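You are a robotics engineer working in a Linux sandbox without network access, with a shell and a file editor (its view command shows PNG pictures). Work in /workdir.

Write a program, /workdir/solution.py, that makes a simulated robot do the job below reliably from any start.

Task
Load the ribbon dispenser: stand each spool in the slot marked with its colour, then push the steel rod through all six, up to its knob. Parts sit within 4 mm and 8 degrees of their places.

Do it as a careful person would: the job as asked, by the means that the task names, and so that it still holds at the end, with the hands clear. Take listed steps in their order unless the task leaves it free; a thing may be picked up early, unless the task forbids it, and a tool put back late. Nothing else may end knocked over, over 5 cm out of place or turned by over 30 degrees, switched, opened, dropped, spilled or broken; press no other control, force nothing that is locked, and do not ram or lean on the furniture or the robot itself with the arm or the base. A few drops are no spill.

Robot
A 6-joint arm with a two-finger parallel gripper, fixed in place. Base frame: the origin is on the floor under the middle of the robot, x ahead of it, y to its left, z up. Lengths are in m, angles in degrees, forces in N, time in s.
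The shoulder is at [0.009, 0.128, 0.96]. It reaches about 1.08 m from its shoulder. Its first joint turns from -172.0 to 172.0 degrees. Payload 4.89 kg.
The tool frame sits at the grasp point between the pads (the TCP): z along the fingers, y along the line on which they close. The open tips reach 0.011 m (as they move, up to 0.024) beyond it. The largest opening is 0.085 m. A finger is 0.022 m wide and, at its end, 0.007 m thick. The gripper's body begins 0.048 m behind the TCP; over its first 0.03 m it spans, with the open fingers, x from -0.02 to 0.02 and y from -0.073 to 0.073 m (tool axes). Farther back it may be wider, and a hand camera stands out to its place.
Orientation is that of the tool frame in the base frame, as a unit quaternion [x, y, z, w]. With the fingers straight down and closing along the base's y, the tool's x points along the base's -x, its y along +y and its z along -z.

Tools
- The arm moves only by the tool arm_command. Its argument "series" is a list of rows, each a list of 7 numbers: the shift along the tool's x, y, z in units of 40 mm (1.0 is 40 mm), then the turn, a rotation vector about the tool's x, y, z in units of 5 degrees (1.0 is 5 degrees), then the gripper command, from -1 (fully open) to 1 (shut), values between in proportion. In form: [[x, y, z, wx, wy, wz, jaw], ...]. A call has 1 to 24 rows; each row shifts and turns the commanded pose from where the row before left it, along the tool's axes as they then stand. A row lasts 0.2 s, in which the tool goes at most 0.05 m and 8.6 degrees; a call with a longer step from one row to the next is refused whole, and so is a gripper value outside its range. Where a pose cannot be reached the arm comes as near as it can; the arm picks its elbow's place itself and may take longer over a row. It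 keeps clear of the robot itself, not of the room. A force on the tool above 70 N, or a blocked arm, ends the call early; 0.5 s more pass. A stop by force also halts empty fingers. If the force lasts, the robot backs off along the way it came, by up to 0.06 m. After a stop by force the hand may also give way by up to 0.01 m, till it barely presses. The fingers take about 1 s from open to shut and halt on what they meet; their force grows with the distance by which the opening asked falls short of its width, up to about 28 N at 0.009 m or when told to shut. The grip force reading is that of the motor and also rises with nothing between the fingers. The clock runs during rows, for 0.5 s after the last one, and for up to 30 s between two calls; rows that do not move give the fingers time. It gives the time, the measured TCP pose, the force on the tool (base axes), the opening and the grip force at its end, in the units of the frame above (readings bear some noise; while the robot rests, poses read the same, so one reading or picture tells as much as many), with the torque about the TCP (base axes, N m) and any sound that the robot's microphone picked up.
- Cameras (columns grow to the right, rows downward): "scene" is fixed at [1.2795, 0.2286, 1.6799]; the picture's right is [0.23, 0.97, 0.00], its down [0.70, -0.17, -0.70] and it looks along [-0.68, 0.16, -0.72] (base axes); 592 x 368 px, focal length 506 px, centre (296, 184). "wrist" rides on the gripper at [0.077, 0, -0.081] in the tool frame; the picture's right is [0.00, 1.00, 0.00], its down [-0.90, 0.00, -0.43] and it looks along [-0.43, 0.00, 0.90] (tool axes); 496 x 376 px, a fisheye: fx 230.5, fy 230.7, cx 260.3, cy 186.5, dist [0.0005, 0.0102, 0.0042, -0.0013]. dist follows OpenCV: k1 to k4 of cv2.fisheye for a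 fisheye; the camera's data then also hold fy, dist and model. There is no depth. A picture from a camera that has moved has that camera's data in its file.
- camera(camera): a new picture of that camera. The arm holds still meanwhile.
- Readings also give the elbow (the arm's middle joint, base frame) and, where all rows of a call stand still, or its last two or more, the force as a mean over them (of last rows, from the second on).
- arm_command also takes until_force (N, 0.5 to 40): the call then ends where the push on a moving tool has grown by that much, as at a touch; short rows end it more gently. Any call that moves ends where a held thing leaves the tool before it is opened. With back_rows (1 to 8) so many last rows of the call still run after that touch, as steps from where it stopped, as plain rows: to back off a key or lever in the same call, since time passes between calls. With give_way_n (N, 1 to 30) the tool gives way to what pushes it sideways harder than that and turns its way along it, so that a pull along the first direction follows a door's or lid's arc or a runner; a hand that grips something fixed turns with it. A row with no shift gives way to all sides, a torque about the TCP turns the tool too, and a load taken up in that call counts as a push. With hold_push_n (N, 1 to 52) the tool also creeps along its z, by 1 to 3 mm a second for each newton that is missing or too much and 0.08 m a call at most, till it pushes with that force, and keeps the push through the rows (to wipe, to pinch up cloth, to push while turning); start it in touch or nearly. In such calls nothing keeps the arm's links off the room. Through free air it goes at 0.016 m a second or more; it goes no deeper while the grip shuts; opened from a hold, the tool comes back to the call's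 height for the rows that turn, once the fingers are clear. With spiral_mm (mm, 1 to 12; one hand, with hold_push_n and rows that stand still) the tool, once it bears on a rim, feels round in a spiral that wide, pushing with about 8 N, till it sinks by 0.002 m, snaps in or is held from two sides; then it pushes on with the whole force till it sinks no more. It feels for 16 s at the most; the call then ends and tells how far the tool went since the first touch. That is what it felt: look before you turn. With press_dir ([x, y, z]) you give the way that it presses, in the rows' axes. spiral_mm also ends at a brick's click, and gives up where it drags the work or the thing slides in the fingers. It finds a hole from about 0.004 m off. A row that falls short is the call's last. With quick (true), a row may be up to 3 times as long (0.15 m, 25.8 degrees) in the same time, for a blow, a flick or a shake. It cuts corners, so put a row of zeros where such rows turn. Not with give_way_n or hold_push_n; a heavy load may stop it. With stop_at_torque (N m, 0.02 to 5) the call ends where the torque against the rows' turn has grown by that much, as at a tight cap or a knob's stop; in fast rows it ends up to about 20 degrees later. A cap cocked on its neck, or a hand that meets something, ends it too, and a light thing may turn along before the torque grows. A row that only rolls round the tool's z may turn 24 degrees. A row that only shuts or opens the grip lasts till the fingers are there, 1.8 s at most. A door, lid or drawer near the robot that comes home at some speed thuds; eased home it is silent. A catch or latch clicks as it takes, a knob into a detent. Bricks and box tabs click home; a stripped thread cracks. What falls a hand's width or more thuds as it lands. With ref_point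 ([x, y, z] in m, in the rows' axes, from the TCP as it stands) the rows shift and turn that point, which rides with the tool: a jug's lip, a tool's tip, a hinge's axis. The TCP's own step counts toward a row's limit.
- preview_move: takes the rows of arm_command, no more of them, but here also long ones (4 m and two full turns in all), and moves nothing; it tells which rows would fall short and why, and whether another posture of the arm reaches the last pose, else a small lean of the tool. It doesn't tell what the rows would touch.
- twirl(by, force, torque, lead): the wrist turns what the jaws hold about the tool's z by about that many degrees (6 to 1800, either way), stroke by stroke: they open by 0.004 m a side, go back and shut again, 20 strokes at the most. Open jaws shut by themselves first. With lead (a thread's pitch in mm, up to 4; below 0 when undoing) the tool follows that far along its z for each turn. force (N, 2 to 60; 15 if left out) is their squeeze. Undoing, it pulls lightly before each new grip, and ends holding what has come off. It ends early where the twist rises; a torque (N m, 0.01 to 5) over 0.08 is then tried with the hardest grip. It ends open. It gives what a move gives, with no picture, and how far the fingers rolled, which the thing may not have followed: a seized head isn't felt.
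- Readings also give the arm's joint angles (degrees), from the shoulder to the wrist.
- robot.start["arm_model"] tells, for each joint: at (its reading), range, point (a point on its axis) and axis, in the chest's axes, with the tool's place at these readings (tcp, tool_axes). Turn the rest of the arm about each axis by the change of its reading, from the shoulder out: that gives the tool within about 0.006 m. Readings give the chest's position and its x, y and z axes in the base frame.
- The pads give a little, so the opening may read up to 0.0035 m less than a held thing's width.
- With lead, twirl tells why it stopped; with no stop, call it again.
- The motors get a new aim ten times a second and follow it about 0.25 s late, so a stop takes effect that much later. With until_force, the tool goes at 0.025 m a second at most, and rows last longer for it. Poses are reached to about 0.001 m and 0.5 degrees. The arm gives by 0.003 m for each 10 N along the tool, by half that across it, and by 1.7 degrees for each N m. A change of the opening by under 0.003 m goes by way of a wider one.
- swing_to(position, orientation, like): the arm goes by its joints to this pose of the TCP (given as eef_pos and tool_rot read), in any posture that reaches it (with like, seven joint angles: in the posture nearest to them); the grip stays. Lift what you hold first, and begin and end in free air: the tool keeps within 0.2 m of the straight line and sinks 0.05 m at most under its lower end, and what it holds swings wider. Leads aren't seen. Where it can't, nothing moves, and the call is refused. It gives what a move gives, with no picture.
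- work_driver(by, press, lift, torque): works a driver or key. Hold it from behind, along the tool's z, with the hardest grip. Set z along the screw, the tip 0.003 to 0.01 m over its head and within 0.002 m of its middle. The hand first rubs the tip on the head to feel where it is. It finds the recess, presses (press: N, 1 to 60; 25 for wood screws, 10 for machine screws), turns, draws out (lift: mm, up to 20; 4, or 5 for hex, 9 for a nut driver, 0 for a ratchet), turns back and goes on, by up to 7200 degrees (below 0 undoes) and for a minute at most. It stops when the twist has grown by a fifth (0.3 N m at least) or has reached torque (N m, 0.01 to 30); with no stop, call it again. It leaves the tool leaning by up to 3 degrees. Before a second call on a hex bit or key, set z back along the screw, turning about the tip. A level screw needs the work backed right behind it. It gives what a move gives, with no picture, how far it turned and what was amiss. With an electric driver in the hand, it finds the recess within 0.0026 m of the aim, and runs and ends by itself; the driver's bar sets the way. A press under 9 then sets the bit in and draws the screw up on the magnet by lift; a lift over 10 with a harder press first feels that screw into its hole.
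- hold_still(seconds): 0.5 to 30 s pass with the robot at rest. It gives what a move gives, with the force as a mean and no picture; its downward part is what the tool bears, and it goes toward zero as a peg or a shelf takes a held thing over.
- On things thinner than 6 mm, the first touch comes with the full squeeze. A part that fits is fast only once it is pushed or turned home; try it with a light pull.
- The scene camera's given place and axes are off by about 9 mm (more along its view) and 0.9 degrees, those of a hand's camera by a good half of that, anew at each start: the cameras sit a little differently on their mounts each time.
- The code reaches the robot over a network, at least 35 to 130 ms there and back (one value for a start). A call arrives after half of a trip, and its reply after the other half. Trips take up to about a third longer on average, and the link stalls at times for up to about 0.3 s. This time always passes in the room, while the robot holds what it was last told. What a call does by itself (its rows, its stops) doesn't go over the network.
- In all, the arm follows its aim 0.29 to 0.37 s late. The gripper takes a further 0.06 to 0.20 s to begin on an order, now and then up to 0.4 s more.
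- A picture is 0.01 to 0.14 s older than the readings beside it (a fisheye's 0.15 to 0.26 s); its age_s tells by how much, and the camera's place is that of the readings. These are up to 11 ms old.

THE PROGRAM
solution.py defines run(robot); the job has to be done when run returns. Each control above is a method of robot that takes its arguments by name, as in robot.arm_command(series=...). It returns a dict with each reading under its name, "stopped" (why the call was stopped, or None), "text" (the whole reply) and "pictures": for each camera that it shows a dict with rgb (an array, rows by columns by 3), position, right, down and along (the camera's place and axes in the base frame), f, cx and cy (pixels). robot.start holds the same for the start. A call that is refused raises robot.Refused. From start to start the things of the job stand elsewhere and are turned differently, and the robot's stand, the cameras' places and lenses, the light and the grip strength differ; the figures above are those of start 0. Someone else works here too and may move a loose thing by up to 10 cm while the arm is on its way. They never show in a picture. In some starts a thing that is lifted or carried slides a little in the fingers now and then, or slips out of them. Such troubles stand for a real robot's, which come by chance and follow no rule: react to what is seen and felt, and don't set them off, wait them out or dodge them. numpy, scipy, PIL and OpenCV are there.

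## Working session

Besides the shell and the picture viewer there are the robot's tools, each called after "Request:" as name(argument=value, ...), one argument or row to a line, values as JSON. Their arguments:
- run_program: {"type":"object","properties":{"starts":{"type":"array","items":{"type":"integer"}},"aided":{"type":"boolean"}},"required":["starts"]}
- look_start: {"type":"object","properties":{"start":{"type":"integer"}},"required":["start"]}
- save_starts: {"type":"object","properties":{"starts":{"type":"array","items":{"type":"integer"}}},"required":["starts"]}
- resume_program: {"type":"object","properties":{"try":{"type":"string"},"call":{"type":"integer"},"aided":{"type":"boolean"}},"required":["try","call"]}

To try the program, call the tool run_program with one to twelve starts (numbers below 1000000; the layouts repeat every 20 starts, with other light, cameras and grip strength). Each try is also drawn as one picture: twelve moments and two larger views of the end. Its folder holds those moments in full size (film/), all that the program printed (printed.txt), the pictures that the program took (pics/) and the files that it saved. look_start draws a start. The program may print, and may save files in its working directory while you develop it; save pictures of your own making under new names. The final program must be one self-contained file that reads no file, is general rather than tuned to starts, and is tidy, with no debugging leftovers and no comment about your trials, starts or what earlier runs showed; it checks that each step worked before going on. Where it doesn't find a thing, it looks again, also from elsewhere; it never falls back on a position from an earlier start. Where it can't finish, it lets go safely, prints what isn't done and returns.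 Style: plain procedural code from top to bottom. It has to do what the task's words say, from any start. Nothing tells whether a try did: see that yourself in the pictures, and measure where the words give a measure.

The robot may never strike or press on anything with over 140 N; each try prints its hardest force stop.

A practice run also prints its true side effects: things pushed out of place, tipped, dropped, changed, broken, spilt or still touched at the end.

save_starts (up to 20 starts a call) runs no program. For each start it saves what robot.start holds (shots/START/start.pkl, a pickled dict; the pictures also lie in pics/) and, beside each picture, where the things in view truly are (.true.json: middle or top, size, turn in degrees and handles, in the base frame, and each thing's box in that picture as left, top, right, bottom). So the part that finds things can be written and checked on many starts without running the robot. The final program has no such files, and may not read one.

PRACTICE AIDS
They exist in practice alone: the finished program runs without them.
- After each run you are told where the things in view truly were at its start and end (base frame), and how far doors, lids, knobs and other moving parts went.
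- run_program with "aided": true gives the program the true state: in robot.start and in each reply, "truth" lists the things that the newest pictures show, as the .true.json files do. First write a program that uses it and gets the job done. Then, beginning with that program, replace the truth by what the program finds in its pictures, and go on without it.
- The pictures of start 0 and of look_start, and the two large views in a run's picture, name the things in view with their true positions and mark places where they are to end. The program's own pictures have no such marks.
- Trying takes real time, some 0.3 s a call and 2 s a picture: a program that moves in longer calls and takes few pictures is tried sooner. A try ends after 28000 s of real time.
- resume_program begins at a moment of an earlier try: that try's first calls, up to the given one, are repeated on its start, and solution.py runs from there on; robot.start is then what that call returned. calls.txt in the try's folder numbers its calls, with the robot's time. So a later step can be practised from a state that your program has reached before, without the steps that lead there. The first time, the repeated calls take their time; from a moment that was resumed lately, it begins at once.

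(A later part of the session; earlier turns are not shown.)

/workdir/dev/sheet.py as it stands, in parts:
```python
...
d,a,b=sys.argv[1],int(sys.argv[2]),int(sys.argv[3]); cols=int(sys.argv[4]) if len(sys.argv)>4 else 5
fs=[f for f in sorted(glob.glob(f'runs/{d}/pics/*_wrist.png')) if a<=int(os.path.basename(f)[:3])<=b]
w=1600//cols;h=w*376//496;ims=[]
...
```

Request:
run_program(
  starts=[410,411,412,413,414,415,416,417,418,419],
)

```text
start 410: the program ran to its end; ended at 316 s after 127 calls; force stops 0; side effects: none; picture: runs/049_start410/film.png
truly, at the start (base frame, m): ribbon dispenser middle [0.219, 0.538, 0.733], turned 35.0 degrees; red spool middle [0.487, 0.534, 0.736], turned -116.0 degrees; gold spool middle [0.534, 0.511, 0.736], turned -116.0 degrees; green spool middle [0.417, 0.568, 0.736], turned -116.0 degrees; pink spool middle [0.51, 0.522, 0.736], turned -116.0 degrees; blue spool middle [0.44, 0.557, 0.736], turned -116.0 degrees; white spool middle [0.464, 0.545, 0.736], turned -116.0 degrees; steel rod middle [0.243, 0.395, 0.725], turned -91.0 degrees; rod rest middle [0.242, 0.394, 0.716], turned -1.0 degrees; tally counter clear key middle [0.21, 0.692, 0.755], slid to -0.0 (shut 0.0, open 0.005); tally counter count key middle [0.244, 0.692, 0.755], slid to -0.0 (shut 0.0, open 0.005); tally counter middle [0.23, 0.68, 0.728], turned 180.0 degrees
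truly, at the end (base frame, m): ribbon dispenser middle [0.217, 0.537, 0.733], turned 35.0 degrees; red spool middle [0.164, 0.5, 0.746], turned -55.0 degrees; gold spool middle [0.184, 0.514, 0.746], turned -55.0 degrees; green spool middle [0.206, 0.53, 0.746], turned -55.0 degrees; pink spool middle [0.228, 0.545, 0.746], turned -55.0 degrees; blue spool middle [0.248, 0.56, 0.746], turned -55.0 degrees; white spool middle [0.27, 0.576, 0.746], turned -55.0 degrees; steel rod middle [0.228, 0.545, 0.745], turned -52.0 degrees; tally counter count key middle [0.244, 0.692, 0.755], slid to -0.0 (shut 0.0, open 0.005); tally counter clear key middle [0.21, 0.692, 0.755], slid to -0.0 (shut 0.0, open 0.005); tally counter middle [0.23, 0.68, 0.728], turned 180.0 degrees; kitchen scale middle [0.435, 0.73, 0.714], turned 0.0 degrees; kitchen scale tare button middle [0.49, 0.644, 0.724], slid to -0.0 (shut 0.0, open 0.002); spool holder middle [0.475, 0.54, 0.714], turned -26.0 degrees; small dish middle [0.23, 0.81, 0.718], turned 180.0 degrees; rod rest middle [0.242, 0.394, 0.716], turned -1.0 degrees
truly, parts that move: tally counter clear key slides from 0 (shut) to 5 (open) mm: -0 at the start, -0 to -0 on the way, -0 at the end; tally counter count key slides from 0 (shut) to 5 (open) mm: -0 at the start, -0 to -0 on the way, -0 at the end; kitchen scale tare button slides from 0 (shut) to 2 (open) mm: -0 at the start, -0 to -0 on the way, -0 at the end
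Done: six spools stand in their slots and the rod is in up to its knob.

start 411: the program ran to its end; ended at 326 s after 129 calls; force stops 0; side effects: none; picture: runs/049_start411/film.png
truly, at the start (base frame, m): ribbon dispenser middle [0.319, 0.72, 0.733], turned 7.0 degrees; red spool middle [0.589, 0.603, 0.736], turned -115.0 degrees; gold spool middle [0.636, 0.582, 0.736], turned -115.0 degrees; green spool middle [0.518, 0.636, 0.736], turned -115.0 degrees; pink spool middle [0.613, 0.593, 0.736], turned -115.0 degrees; blue spool middle [0.542, 0.625, 0.736], turned -115.0 degrees; white spool middle [0.565, 0.614, 0.736], turned -115.0 degrees; steel rod middle [0.334, 0.617, 0.725], turned -73.0 degrees
truly, at the end (base frame, m): ribbon dispenser middle [0.317, 0.72, 0.733], turned 7.0 degrees; red spool middle [0.252, 0.711, 0.746], turned -83.0 degrees; gold spool middle [0.278, 0.715, 0.746], turned -83.0 degrees; green spool middle [0.304, 0.718, 0.746], turned -83.0 degrees; pink spool middle [0.329, 0.722, 0.746], turned -83.0 degrees; blue spool middle [0.355, 0.725, 0.746], turned -83.0 degrees; white spool middle [0.381, 0.728, 0.746], turned -83.0 degrees; steel rod middle [0.331, 0.721, 0.745], turned 80.0 degrees; tally counter count key middle [0.344, 0.842, 0.755], slid to -0.0 (shut 0.0, open 0.005); tally counter clear key middle [0.31, 0.842, 0.755], slid to -0.0 (shut 0.0, open 0.005); tally counter middle [0.33, 0.83, 0.728], turned 180.0 degrees; rod rest middle [0.334, 0.616, 0.716], turned 17.0 degrees; kitchen scale tare button middle [0.59, 0.794, 0.724], slid to -0.0 (shut 0.0, open 0.002); kitchen scale middle [0.535, 0.88, 0.714], turned 0.0 degrees; spool holder middle [0.577, 0.609, 0.714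], turned -25.0 degrees; small dish middle [0.33, 0.96, 0.718], turned 180.0 degrees
truly, parts that move: kitchen scale tare button slides from 0 (shut) to 2 (open) mm: -0 at the start, -0 to -0 on the way, -0 at the end; tally counter count key slides from 0 (shut) to 5 (open) mm: -0 at the start, -0 to -0 on the way, -0 at the end; tally counter clear key slides from 0 (shut) to 5 (open) mm: -0 at the start, -0 to -0 on the way, -0 at the end
Done: six spools stand in their slots and the rod is in up to its knob.

start 412: the program ran to its end; ended at 349 s after 141 calls; force stops 0; side effects: none; picture: runs/049_start412/film.png
truly, at the start (base frame, m): ribbon dispenser middle [0.383, 0.547, 0.733], turned -5.0 degrees; red spool middle [0.646, 0.49, 0.736], turned -90.0 degrees; gold spool middle [0.698, 0.49, 0.736], turned -90.0 degrees; green spool middle [0.568, 0.49, 0.736], turned -90.0 degrees; pink spool middle [0.672, 0.49, 0.736], turned -90.0 degrees; blue spool middle [0.594, 0.49, 0.736], turned -90.0 degrees; white spool middle [0.62, 0.49, 0.736], turned -90.0 degrees; steel rod middle [0.428, 0.456, 0.725], turned -87.0 degrees; rod rest middle [0.427, 0.455, 0.716], turned 3.0 degrees; spool holder middle [0.633, 0.489, 0.714], turned 0.0 degrees
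truly, at the end (base frame, m): ribbon dispenser middle [0.437, 0.55, 0.733], turned -4.0 degrees; red spool middle [0.373, 0.555, 0.746], turned -94.0 degrees; gold spool middle [0.398, 0.554, 0.746], turned -94.0 degrees; green spool middle [0.423, 0.552, 0.746], turned -94.0 degrees; pink spool middle [0.449, 0.55, 0.746], turned -94.0 degrees; blue spool middle [0.476, 0.548, 0.746], turned -94.0 degrees; white spool middle [0.501, 0.547, 0.746], turned -94.0 degrees; steel rod middle [0.45, 0.549, 0.745], turned -93.0 degrees; spool holder middle [0.633, 0.492, 0.714], turned -1.0 degrees; rod rest middle [0.427, 0.455, 0.716], turned 3.0 degrees; kitchen scale tare button middle [0.64, 0.694, 0.724], slid to -0.0 (shut 0.0, open 0.002); tally counter count key middle [0.394, 0.742, 0.755], slid to -0.0 (shut 0.0, open 0.005); tally counter middle [0.38, 0.73, 0.728], turned 180.0 degrees; tally counter clear key middle [0.36, 0.742, 0.755], slid to -0.0 (shut 0.0, open 0.005); kitchen scale middle [0.585, 0.78, 0.714], turned 0.0 degrees; small dish middle [0.38, 0.86, 0.718], turned 180.0 degrees
truly, parts that move: tally counter count key slides from 0 (shut) to 5 (open) mm: -0 at the start, -0 to -0 on the way, -0 at the end; tally counter clear key slides from 0 (shut) to 5 (open) mm: -0 at the start, -0 to -0 on the way, -0 at the end; kitchen scale tare button slides from 0 (shut) to 2 (open) mm: -0 at the start, -0 to -0 on the way, -0 at the end
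Done: six spools stand in their slots and the rod is in up to its knob.

start 413: the program ran to its end; ended at 484 s after 174 calls; force stops 0; side effects: none; picture: runs/049_start413/film.png
truly, at the start (base frame, m): ribbon dispenser middle [0.402, 0.482, 0.733], turned 28.0 degrees; red spool middle [0.69, 0.449, 0.736], turned -91.0 degrees; gold spool middle [0.742, 0.448, 0.736], turned -91.0 degrees; green spool middle [0.612, 0.45, 0.736], turned -91.0 degrees; pink spool middle [0.716, 0.448, 0.736], turned -91.0 degrees; blue spool middle [0.638, 0.449, 0.736], turned -91.0 degrees; white spool middle [0.664, 0.449, 0.736], turned -91.0 degrees; steel rod middle [0.384, 0.358, 0.725], turned -98.0 degrees; tally counter clear key middle [0.36, 0.642, 0.755], slid to -0.0 (shut 0.0, open 0.005); tally counter count key middle [0.394, 0.642, 0.755], slid to -0.0 (shut 0.0, open 0.005); tally counter middle [0.38, 0.63, 0.728], turned 180.0 degrees; rod rest middle [0.383, 0.358, 0.716], turned -8.0 degrees; small dish middle [0.38, 0.76, 0.718], turned 180.0 degrees; marker cap middle [0.37, 0.86, 0.714], turned 150.0 degrees; kitchen scale middle [0.585, 0.68, 0.714], turned 0.0 degrees
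truly, at the end (base frame, m): ribbon dispenser middle [0.401, 0.481, 0.733], turned 28.0 degrees; red spool middle [0.344, 0.45, 0.746], turned -62.0 degrees; gold spool middle [0.366, 0.463, 0.746], turned -62.0 degrees; green spool middle [0.391, 0.475, 0.746], turned 118.0 degrees; pink spool middle [0.413, 0.487, 0.746], turned -62.0 degrees; blue spool middle [0.435, 0.5, 0.746], turned -62.0 degrees; white spool middle [0.458, 0.512, 0.746], turned -62.0 degrees; steel rod middle [0.413, 0.488, 0.745], turned 88.0 degrees; tally counter count key middle [0.394, 0.642, 0.755], slid to -0.0 (shut 0.0, open 0.005); tally counter clear key middle [0.36, 0.642, 0.755], slid to -0.0 (shut 0.0, open 0.005); tally counter middle [0.38, 0.63, 0.728], turned 180.0 degrees; kitchen scale tare button middle [0.64, 0.594, 0.724], slid to -0.0 (shut 0.0, open 0.002); kitchen scale middle [0.585, 0.68, 0.714], turned 0.0 degrees; rod rest middle [0.383, 0.358, 0.716], turned -8.0 degrees; spool holder middle [0.677, 0.448, 0.714], turned -1.0 degrees; small dish middle [0.38, 0.76, 0.718], turned 180.0 degrees
truly, parts that move: tally counter clear key slides from 0 (shut) to 5 (open) mm: -0 at the start, -0 to -0 on the way, -0 at the end; tally counter count key slides from 0 (shut) to 5 (open) mm: -0 at the start, -0 to -0 on the way, -0 at the end; kitchen scale tare button slides from 0 (shut) to 2 (open) mm: -0 at the start, -0 to -0 on the way, -0 at the end
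Done: six spools stand in their slots and the rod is in up to its knob.

start 414: the program ran to its end; ended at 305 s after 125 calls; force stops 0; side effects: none; picture: runs/049_start414/film.png
truly, at the start (base frame, m): ribbon dispenser middle [0.301, 0.452, 0.733], turned -8.0 degrees; red spool middle [0.526, 0.431, 0.736], turned -119.0 degrees; gold spool middle [0.572, 0.406, 0.736], turned -119.0 degrees; green spool middle [0.458, 0.468, 0.736], turned -119.0 degrees; pink spool middle [0.549, 0.418, 0.736], turned -119.0 degrees; blue spool middle [0.48, 0.456, 0.736], turned -119.0 degrees; white spool middle [0.503, 0.443, 0.736], turned -119.0 degrees; steel rod middle [0.271, 0.355, 0.725], turned -99.0 degrees; rod rest middle [0.27, 0.354, 0.716], turned -9.0 degrees; tally counter count key middle [0.294, 0.642, 0.755], slid to -0.0 (shut 0.0, open 0.005); tally counter clear key middle [0.26, 0.642, 0.755], slid to -0.0 (shut 0.0, open 0.005); tally counter middle [0.28, 0.63, 0.728], turned 180.0 degrees; spool holder middle [0.514, 0.436, 0.714], turned -29.0 degrees
truly, at the end (base frame, m): ribbon dispenser middle [0.3, 0.452, 0.733], turned -7.0 degrees; red spool middle [0.235, 0.46, 0.746], turned 82.0 degrees; gold spool middle [0.262, 0.458, 0.746], turned -97.0 degrees; green spool middle [0.288, 0.453, 0.746], turned 83.0 degrees; pink spool middle [0.314, 0.451, 0.746], turned -98.0 degrees; blue spool middle [0.339, 0.448, 0.746], turned -98.0 degrees; white spool middle [0.364, 0.445, 0.746], turned -98.0 degrees; steel rod middle [0.313, 0.45, 0.745], turned -95.0 degrees; spool holder middle [0.516, 0.438, 0.714], turned -28.0 degrees; rod rest middle [0.27, 0.354, 0.716], turned -9.0 degrees; tally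 counter count key middle [0.294, 0.642, 0.755], slid to -0.0 (shut 0.0, open 0.005); kitchen scale tare button middle [0.54, 0.594, 0.724], slid to -0.0 (shut 0.0, open 0.002); tally counter middle [0.28, 0.63, 0.728], turned 180.0 degrees; tally counter clear key middle [0.26, 0.642, 0.755], slid to -0.0 (shut 0.0, open 0.005); kitchen scale middle [0.485, 0.68, 0.714], turned 0.0 degrees; small dish middle [0.28, 0.76, 0.718], turned 180.0 degrees
truly, parts that move: tally counter count key slides from 0 (shut) to 5 (open) mm: -0 at the start, -0 to -0 on the way, -0 at the end; tally counter clear key slides from 0 (shut) to 5 (open) mm: -0 at the start, -0 to -0 on the way, -0 at the end; kitchen scale tare button slides from 0 (shut) to 2 (open) mm: -0 at the start, -0 to -0 on the way, -0 at the end
Done: six spools stand in their slots and the rod is in up to its knob.

start 415: the program ran to its end; ended at 321 s after 125 calls; force stops 0; side effects: none; picture: runs/049_start415/film.png
truly, at the start (base frame, m): ribbon dispenser middle [0.337, 0.536, 0.733], turned 7.0 degrees; red spool middle [0.574, 0.426, 0.736], turned -90.0 degrees; gold spool middle [0.626, 0.425, 0.736], turned -90.0 degrees; green spool middle [0.496, 0.426, 0.736], turned -90.0 degrees; pink spool middle [0.6, 0.426, 0.736], turned -90.0 degrees; blue spool middle [0.522, 0.426, 0.736], turned -90.0 degrees; white spool middle [0.548, 0.426, 0.736], turned -90.0 degrees; steel rod middle [0.324, 0.396, 0.725], turned -87.0 degrees; tally counter clear key middle [0.31, 0.692, 0.755], slid to -0.0 (shut 0.0, open 0.005); rod rest middle [0.323, 0.395, 0.716], turned 3.0 degrees; tally counter count key middle [0.344, 0.692, 0.755], slid to -0.0 (shut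 0.0, open 0.005); tally counter middle [0.33, 0.68, 0.728], turned 180.0 degrees
truly, at the end (base frame, m): ribbon dispenser middle [0.336, 0.536, 0.733], turned 6.0 degrees; red spool middle [0.272, 0.53, 0.746], turned -84.0 degrees; gold spool middle [0.298, 0.533, 0.746], turned -84.0 degrees; green spool middle [0.323, 0.535, 0.746], turned -84.0 degrees; pink spool middle [0.35, 0.538, 0.746], turned -84.0 degrees; blue spool middle [0.375, 0.541, 0.746], turned -83.0 degrees; white spool middle [0.4, 0.544, 0.746], turned -84.0 degrees; steel rod middle [0.35, 0.538, 0.745], turned -76.0 degrees; tally counter count key middle [0.344, 0.692, 0.755], slid to -0.0 (shut 0.0, open 0.005); tally counter clear key middle [0.31, 0.692, 0.755], slid to -0.0 (shut 0.0, open 0.005); tally counter middle [0.33, 0.68, 0.728], turned 180.0 degrees; kitchen scale tare button middle [0.59, 0.644, 0.724], slid to -0.0 (shut 0.0, open 0.002); kitchen scale middle [0.535, 0.73, 0.714], turned 0.0 degrees; spool holder middle [0.561, 0.426, 0.714], turned 0.0 degrees; rod rest middle [0.323, 0.395, 0.716], turned 3.0 degrees; small dish middle [0.33, 0.81, 0.718], turned 180.0 degrees
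truly, parts that move: tally counter clear key slides from 0 (shut) to 5 (open) mm: -0 at the start, -0 to -0 on the way, -0 at the end; tally counter count key slides from 0 (shut) to 5 (open) mm: -0 at the start, -0 to -0 on the way, -0 at the end; kitchen scale tare button slides from 0 (shut) to 2 (open) mm: -0 at the start, -0 to -0 on the way, -0 at the end
Done: six spools stand in their slots and the rod is in up to its knob.

start 416: the program ran to its end; ended at 320 s after 125 calls; force stops 0; side effects: none; picture: runs/049_start416/film.png
truly, at the start (base frame, m): ribbon dispenser middle [0.286, 0.637, 0.733], turned -15.0 degrees; red spool middle [0.572, 0.56, 0.736], turned -116.0 degrees; gold spool middle [0.619, 0.537, 0.736], turned -116.0 degrees; green spool middle [0.502, 0.594, 0.736], turned -116.0 degrees; pink spool middle [0.596, 0.548, 0.736], turned -116.0 degrees; blue spool middle [0.526, 0.583, 0.736], turned -116.0 degrees; white spool middle [0.549, 0.571, 0.736], turned -116.0 degrees; steel rod middle [0.346, 0.522, 0.725], turned -103.0 degrees; rod rest middle [0.345, 0.521, 0.716], turned -13.0 degrees; spool holder middle [0.56, 0.565, 0.714], turned -26.0 degrees
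truly, at the end (base frame, m): ribbon dispenser middle [0.285, 0.637, 0.733], turned -15.0 degrees; red spool middle [0.223, 0.654, 0.746], turned -105.0 degrees; gold spool middle [0.247, 0.647, 0.746], turned -105.0 degrees; green spool middle [0.272, 0.641, 0.746], turned -105.0 degrees; pink spool middle [0.297, 0.633, 0.746], turned -106.0 degrees; blue spool middle [0.322, 0.626, 0.746], turned -106.0 degrees; white spool middle [0.348, 0.619, 0.746], turned -105.0 degrees; steel rod middle [0.298, 0.633, 0.745], turned -102.0 degrees; rod rest middle [0.345, 0.521, 0.716], turned -13.0 degrees; tally counter count key middle [0.294, 0.792, 0.755], slid to -0.0 (shut 0.0, open 0.005); tally counter clear key middle [0.26, 0.792, 0.755], slid to -0.0 (shut 0.0, open 0.005); tally counter middle [0.28, 0.78, 0.728], turned 180.0 degrees; kitchen scale tare button middle [0.54, 0.744, 0.724], slid to -0.0 (shut 0.0, open 0.002); spool holder middle [0.56, 0.565, 0.714], turned -26.0 degrees; kitchen scale middle [0.485, 0.83, 0.714], turned 0.0 degrees; small dish middle [0.28, 0.91, 0.718], turned 180.0 degrees
truly, parts that move: tally counter count key slides from 0 (shut) to 5 (open) mm: -0 at the start, -0 to -0 on the way, -0 at the end; kitchen scale tare button slides from 0 (shut) to 2 (open) mm: -0 at the start, -0 to -0 on the way, -0 at the end; tally counter clear key slides from 0 (shut) to 5 (open) mm: -0 at the start, -0 to -0 on the way, -0 at the end
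Done: six spools stand in their slots and the rod is in up to its knob.

start 417: the program ran to its end; ended at 319 s after 125 calls; force stops 0; side effects: none; picture: runs/049_start417/film.png
truly, at the start (base frame, m): ribbon dispenser middle [0.318, 0.535, 0.733], turned 9.0 degrees; red spool middle [0.544, 0.51, 0.736], turned -117.0 degrees; gold spool middle [0.59, 0.486, 0.736], turned -117.0 degrees; green spool middle [0.474, 0.545, 0.736], turned -117.0 degrees; pink spool middle [0.567, 0.498, 0.736], turned -117.0 degrees; blue spool middle [0.497, 0.533, 0.736], turned -117.0 degrees; white spool middle [0.521, 0.522, 0.736], turned -117.0 degrees; steel rod middle [0.366, 0.403, 0.725], turned -97.0 degrees; rod rest middle [0.365, 0.402, 0.716], turned -7.0 degrees; spool holder middle [0.532, 0.515, 0.714], turned -27.0 degrees; kitchen scale tare button middle [0.54, 0.644, 0.724], slid to -0.0 (shut 0.0, open 0.002); tally counter count key middle [0.294, 0.692, 0.755], slid to -0.0 (shut 0.0, open 0.005); tally counter middle [0.28, 0.68, 0.728], turned 180.0 degrees; tally counter clear key middle [0.26, 0.692, 0.755], slid to -0.0 (shut 0.0, open 0.005)
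truly, at the end (base frame, m): ribbon dispenser middle [0.315, 0.535, 0.733], turned 9.0 degrees; red spool middle [0.251, 0.526, 0.746], turned 99.0 degrees; gold spool middle [0.276, 0.53, 0.746], turned -81.0 degrees; green spool middle [0.302, 0.533, 0.746], turned 99.0 degrees; pink spool middle [0.327, 0.537, 0.746], turned -81.0 degrees; blue spool middle [0.353, 0.541, 0.746], turned -81.0 degrees; white spool middle [0.38, 0.544, 0.746], turned 99.0 degrees; steel rod middle [0.329, 0.537, 0.745], turned 92.0 degrees; tally counter count key middle [0.294, 0.692, 0.755], slid to -0.0 (shut 0.0, open 0.005); spool holder middle [0.533, 0.517, 0.714], turned -26.0 degrees; kitchen scale tare button middle [0.54, 0.644, 0.724], slid to -0.0 (shut 0.0, open 0.002); tally counter clear key middle [0.26, 0.692, 0.755], slid to -0.0 (shut 0.0, open 0.005); tally counter middle [0.28, 0.68, 0.728], turned 180.0 degrees; kitchen scale middle [0.485, 0.73, 0.714], turned 0.0 degrees; rod rest middle [0.365, 0.402, 0.716], turned -6.0 degrees; small dish middle [0.28, 0.81, 0.718], turned 180.0 degrees
truly, parts that move: kitchen scale tare button slides from 0 (shut) to 2 (open) mm: -0 at the start, -0 to -0 on the way, -0 at the end; tally counter count key slides from 0 (shut) to 5 (open) mm: -0 at the start, -0 to -0 on the way, -0 at the end; tally counter clear key slides from 0 (shut) to 5 (open) mm: -0 at the start, -0 to -0 on the way, -0 at the end
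Done: six spools stand in their slots and the rod is in up to its knob.

start 418: the program ran to its end; ended at 327 s after 127 calls; force stops 0; side effects: none; picture: runs/049_start418/film.png
truly, at the start (base frame, m): ribbon dispenser middle [0.309, 0.487, 0.733], turned 13.0 degrees; red spool middle [0.533, 0.484, 0.736], turned -105.0 degrees; gold spool middle [0.583, 0.471, 0.736], turned -105.0 degrees; green spool middle [0.457, 0.505, 0.736], turned -105.0 degrees; pink spool middle [0.558, 0.478, 0.736], turned -105.0 degrees; blue spool middle [0.482, 0.498, 0.736], turned -105.0 degrees; white spool middle [0.507, 0.491, 0.736], turned -105.0 degrees; steel rod middle [0.379, 0.393, 0.725], turned -92.0 degrees; rod rest middle [0.378, 0.393, 0.716], turned -2.0 degrees; spool holder middle [0.52, 0.487, 0.714], turned -15.0 degrees; kitchen scale tare button middle [0.54, 0.594, 0.724], slid to -0.0 (shut 0.0, open 0.002); tally counter count key middle [0.294, 0.642, 0.755], slid to -0.0 (shut 0.0, open 0.005); tally counter clear key middle [0.26, 0.642, 0.755], slid to -0.0 (shut 0.0, open 0.005); tally counter middle [0.28, 0.63, 0.728], turned 180.0 degrees; kitchen scale middle [0.485, 0.68, 0.714], turned 0.0 degrees
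truly, at the end (base frame, m): ribbon dispenser middle [0.307, 0.487, 0.733], turned 13.0 degrees; red spool middle [0.244, 0.473, 0.746], turned -77.0 degrees; gold spool middle [0.268, 0.479, 0.746], turned -77.0 degrees; green spool middle [0.294, 0.485, 0.746], turned -77.0 degrees; pink spool middle [0.319, 0.489, 0.746], turned 103.0 degrees; blue spool middle [0.346, 0.497, 0.746], turned -77.0 degrees; white spool middle [0.371, 0.503, 0.746], turned -77.0 degrees; steel rod middle [0.32, 0.49, 0.745], turned 94.0 degrees; tally counter count key middle [0.294, 0.642, 0.755], slid to -0.0 (shut 0.0, open 0.005); spool holder middle [0.52, 0.488, 0.714], turned -15.0 degrees; tally counter clear key middle [0.26, 0.642, 0.755], slid to -0.0 (shut 0.0, open 0.005); rod rest middle [0.378, 0.392, 0.716], turned -2.0 degrees; tally counter middle [0.28, 0.63, 0.728], turned 180.0 degrees; kitchen scale tare button middle [0.54, 0.594, 0.724], slid to -0.0 (shut 0.0, open 0.002); kitchen scale middle [0.485, 0.68, 0.714], turned 0.0 degrees; small dish middle [0.28, 0.76, 0.718], turned 180.0 degrees
truly, parts that move: kitchen scale tare button slides from 0 (shut) to 2 (open) mm: -0 at the start, -0 to -0 on the way, -0 at the end; tally counter count key slides from 0 (shut) to 5 (open) mm: -0 at the start, -0 to -0 on the way, -0 at the end; tally counter clear key slides from 0 (shut) to 5 (open) mm: -0 at the start, -0 to -0 on the way, -0 at the end
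Done: six spools stand in their slots and the rod is in up to its knob.

start 419: the program ran to its end; ended at 328 s after 136 calls; force stops 0; side effects: none; picture: runs/049_start419/film.png
truly, at the start (base frame, m): ribbon dispenser middle [0.397, 0.584, 0.733], turned 179.0 degrees; red spool middle [0.636, 0.571, 0.736], turned -68.0 degrees; gold spool middle [0.684, 0.591, 0.736], turned -68.0 degrees; green spool middle [0.564, 0.542, 0.736], turned -68.0 degrees; pink spool middle [0.66, 0.581, 0.736], turned -68.0 degrees; blue spool middle [0.588, 0.552, 0.736], turned -68.0 degrees; white spool middle [0.612, 0.561, 0.736], turned -68.0 degrees; steel rod middle [0.397, 0.476, 0.725], turned -92.0 degrees; rod rest middle [0.396, 0.475, 0.716], turned -2.0 degrees; tally counter clear key middle [0.31, 0.742, 0.755], slid to -0.0 (shut 0.0, open 0.005); tally counter count key middle [0.344, 0.742, 0.755], slid to -0.0 (shut 0.0, open 0.005); tally counter middle [0.33, 0.73, 0.728], turned 180.0 degrees
truly, at the end (base frame, m): ribbon dispenser middle [0.399, 0.584, 0.733], turned 179.0 degrees; red spool middle [0.464, 0.583, 0.746], turned -91.0 degrees; gold spool middle [0.437, 0.582, 0.746], turned 89.0 degrees; green spool middle [0.412, 0.584, 0.746], turned -91.0 degrees; pink spool middle [0.385, 0.585, 0.746], turned -91.0 degrees; blue spool middle [0.36, 0.584, 0.746], turned 89.0 degrees; white spool middle [0.335, 0.585, 0.746], turned -91.0 degrees; steel rod middle [0.386, 0.584, 0.745], turned 97.0 degrees; tally counter clear key middle [0.31, 0.742, 0.755], slid to -0.0 (shut 0.0, open 0.005); tally counter count key middle [0.344, 0.742, 0.755], slid to -0.0 (shut 0.0, open 0.005); tally counter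 middle [0.33, 0.73, 0.728], turned 180.0 degrees; rod rest middle [0.396, 0.475, 0.716], turned -2.0 degrees; small dish middle [0.33, 0.86, 0.718], turned 180.0 degrees; kitchen scale middle [0.535, 0.78, 0.714], turned 0.0 degrees; kitchen scale tare button middle [0.59, 0.694, 0.724], slid to -0.0 (shut 0.0, open 0.002); spool holder middle [0.624, 0.566, 0.714], turned 22.0 degrees
truly, parts that move: tally counter clear key slides from 0 (shut) to 5 (open) mm: -0 at the start, -0 to -0 on the way, -0 at the end; tally counter count key slides from 0 (shut) to 5 (open) mm: -0 at the start, -0 to -0 on the way, -0 at the end; kitchen scale tare button slides from 0 (shut) to 2 (open) mm: -0 at the start, -0 to -0 on the way, -0 at the end
Done: six spools stand in their slots and the rod is in up to its knob.
```

```bash
cd /workdir; for s in 410 411 412 413 414 418 419; do echo -n "$s: "; ls runs/049_start$s/pics/*wrist.png | sed 's/.*\///; s/_wrist.png//' | tr '\n' ' '; echo; done
python - <<'E'
import numpy as np
D={410:((.217,.537),35,(.228,.545),[(.164,.5),(.184,.514),(.206,.53),(.228,.545),(.248,.56),(.27,.576)]),
411:((.317,.72),7,(.331,.721),[(.252,.711),(.278,.715),(.304,.718),(.329,.722),(.355,.725),(.381,.728)]),
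412:((.437,.55),-4,(.45,.549),[(.373,.555),(.398,.554),(.423,.552),(.449,.55),(.476,.548),(.501,.547)]),
413:((.401,.481),28,(.413,.488),[(.344,.45),(.366,.463),(.391,.475),(.413,.487),(.435,.5),(.458,.512)]),
414:((.3,.452),-7,(.313,.45),[(.235,.46),(.262,.458),(.288,.453),(.314,.451),(.339,.448),(.364,.445)]),
415:((.336,.536),6,(.35,.538),[(.272,.53),(.298,.533),(.323,.535),(.35,.538),(.375,.541),(.4,.544)]),
416:((.285,.637),-15,(.298,.633),[(.223,.654),(.247,.647),(.272,.641),(.297,.633),(.322,.626),(.348,.619)]),
417:((.315,.535),9,(.329,.537),[(.251,.526),(.276,.53),(.302,.533),(.327,.537),(.353,.541),(.38,.544)]),
418:((.307,.487),13,(.32,.49),[(.244,.473),(.268,.479),(.294,.485),(.319,.489),(.346,.497),(.371,.503)]),
419:((.399,.584),179,(.386,.584),[(.464,.583),(.437,.582),(.412,.584),(.385,.585),(.36,.584),(.335,.585)])}
for s,(c,y,r,S) in D.items():
    a=np.radians(y);R=np.array([[np.cos(a),np.sin(a)],[-np.sin(a),np.cos(a)]])
    e=[np.linalg.norm(R@np.subtract(p,c)-((i-2.5)*.026,0)) for i,p in enumerate(S)]
    print(s,'rod',(R@np.subtract(r,c)*1000).round(1),'worst spool %.1f mm'%(max(e)*1000))
E
```

```text
410: 000 002 005 008 010 013 015 018 020 023 026 028 037 043 046 054 061 063 072 078 080 088 094 096 104 109 112 119 125 127 129 132 139 156 
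411: 000 002 005 008 011 013 016 018 021 023 026 029 031 040 046 049 057 063 066 074 080 082 090 096 098 106 111 114 121 127 129 131 134 141 158 
412: 000 002 005 007 010 012 015 017 020 023 026 028 031 033 036 038 041 044 046 055 061 064 072 078 080 088 094 096 104 109 112 119 125 127 134 140 142 144 147 153 171 
413: 000 002 005 007 010 012 015 017 020 023 025 034 040 043 051 058 060 069 075 077 086 089 091 099 102 105 107 110 117 120 132 135 137 144 150 152 159 164 166 173 178 181 183 185 192 208 
414: 000 002 005 007 010 012 015 017 020 023 025 034 040 043 051 057 060 068 074 076 084 090 092 100 106 108 115 121 123 126 128 135 152 
418: 000 002 005 008 010 013 015 018 020 023 026 028 037 043 046 054 061 063 072 078 080 088 094 096 104 110 112 119 125 127 130 132 139 156 
419: 000 002 005 007 010 012 015 017 020 023 025 034 040 043 051 057 060 068 074 076 084 090 092 100 106 108 115 121 123 126 128 136 154 165 
410 rod [13.6  0.2] worst spool 1.7 mm
411 rod [14.  -0.7] worst spool 1.2 mm
412 rod [13.  -0.1] worst spool 1.7 mm
413 rod [13.9  0.5] worst spool 1.5 mm
414 rod [13.1 -0.4] worst spool 1.4 mm
415 rod [14.1  0.5] worst spool 1.4 mm
416 rod [13.6 -0.5] worst spool 1.2 mm
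417 rod [14.1 -0.2] worst spool 1.4 mm
418 rod [13.3 -0. ] worst spool 1.6 mm
419 rod [13.   0.2] worst spool 1.7 mm
```

View /workdir/runs/049_start413/film.png

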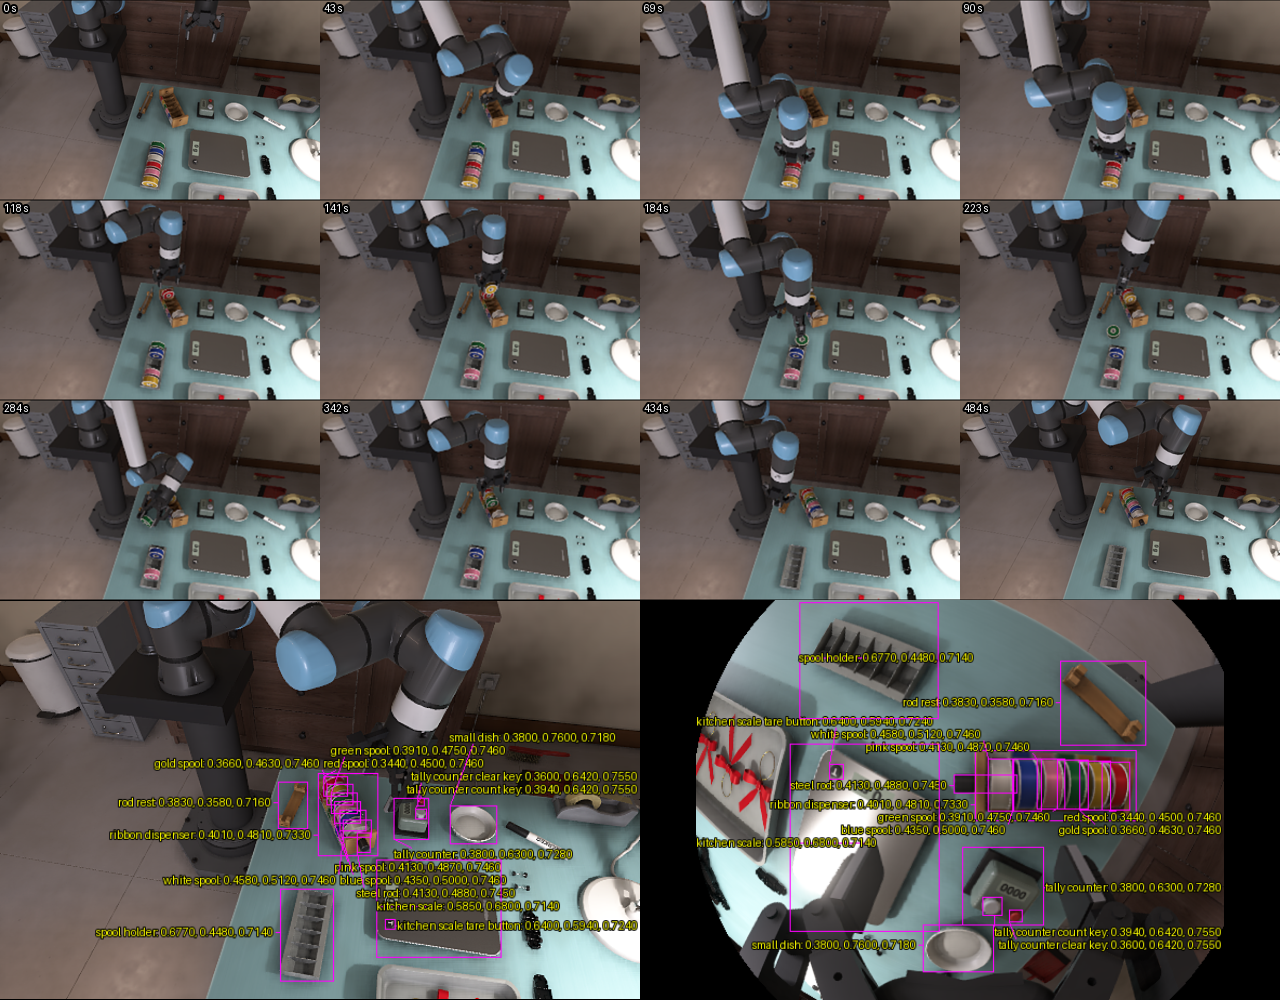

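```bash
cd /workdir; python - <<'E'
import cv2,numpy as np
rows=[('413',[77,86,91,99,102,105]),('413',[107,110,117,132,137,144]),('412',[2,5,7,10,12,15]),('412',[17,20,23,26,28,171]),('419',[123,126,128,136,154,165])]
out=[]
for s,ns in rows:
    r=[]
    for n in ns:
        im=cv2.resize(cv2.imread(f'runs/049_start{s}/pics/{n:03d}_wrist.png'),(280,212),interpolation=cv2.INTER_AREA);cv2.putText(im,f'{s}:{n}',(2,14),0,.5,(0,255,255),1);r.append(im)
    out.append(np.hstack(r))
cv2.imwrite('/tmp/sheet.png',np.vstack(out))
E
awk '{printf "%s:%s%s ", $1, $2, ($4=="camera"?"C":"")}' runs/049_start413/calls.txt | cut -d' ' -f58-115; awk '{printf "%s:%s%s ", $1, $2, ($4=="camera"?"C":"")}' runs/049_start419/calls.txt | cut -d' ' -f100-;  awk '{printf "%s:%s%s ", $1, $2, ($4=="camera"?"C":"")}' runs/049_start414/calls.txt | cut -d' ' -f100-
```

```text
58:155.8 59:155.9C 60:158.9 61:163.7 62:165.8 63:168.9 64:171.4 65:175.1 66:175.2C 67:183.7 68:183.8C 69:188.6 70:188.6C 71:198.9 72:204.2 73:206.2 74:209.5 75:213.5 76:213.5C 77:216.4 78:218.9 79:219.0C 80:223.4 81:223.4C 82:231.4 83:231.5C 84:236.3 85:236.3C 86:247.0 87:252.4 88:254.6 89:257.9 90:261.8 91:261.9C 92:266.1 93:266.1C 94:269.8 95:275.3 96:276.2 97:279.6 98:284.1 99:285.3 100:288.4 101:291.7 102:295.0 103:297.8 104:297.8C 105:304.5 106:304.6C 107:309.4 108:309.4C 109:318.0 110:322.8 111:324.9 112:328.1 113:331.4 114:331.4C 115:335.3
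100:237.8C 101:242.0 102:242.0C 103:244.8 104:249.7 105:250.9 106:253.9 107:259.4 108:261.2 109:261.3C 110:264.5 111:268.9 112:271.0 113:273.2 114:276.3 115:280.1 116:281.4 117:282.7 118:288.1 119:292.3 120:293.3 121:295.6 122:297.6 123:301.8 124:301.9C 125:306.9 126:310.7 127:311.9 128:313.4 129:314.8 130:315.8 131:318.1 132:320.1 133:324.4 134:324.4C 135:326.2 136:328.4 
100:241.7C 101:246.0 102:246.0C 103:248.9 104:253.7 105:254.9 106:258.0 107:260.4 108:260.5C 109:263.6 110:267.7 111:269.7 112:272.0 113:275.0 114:278.8 115:279.9 116:281.2 117:286.6 118:291.1 119:292.7 120:294.9 121:297.0 122:301.2 123:301.2C 124:302.9 125:305.1 
```

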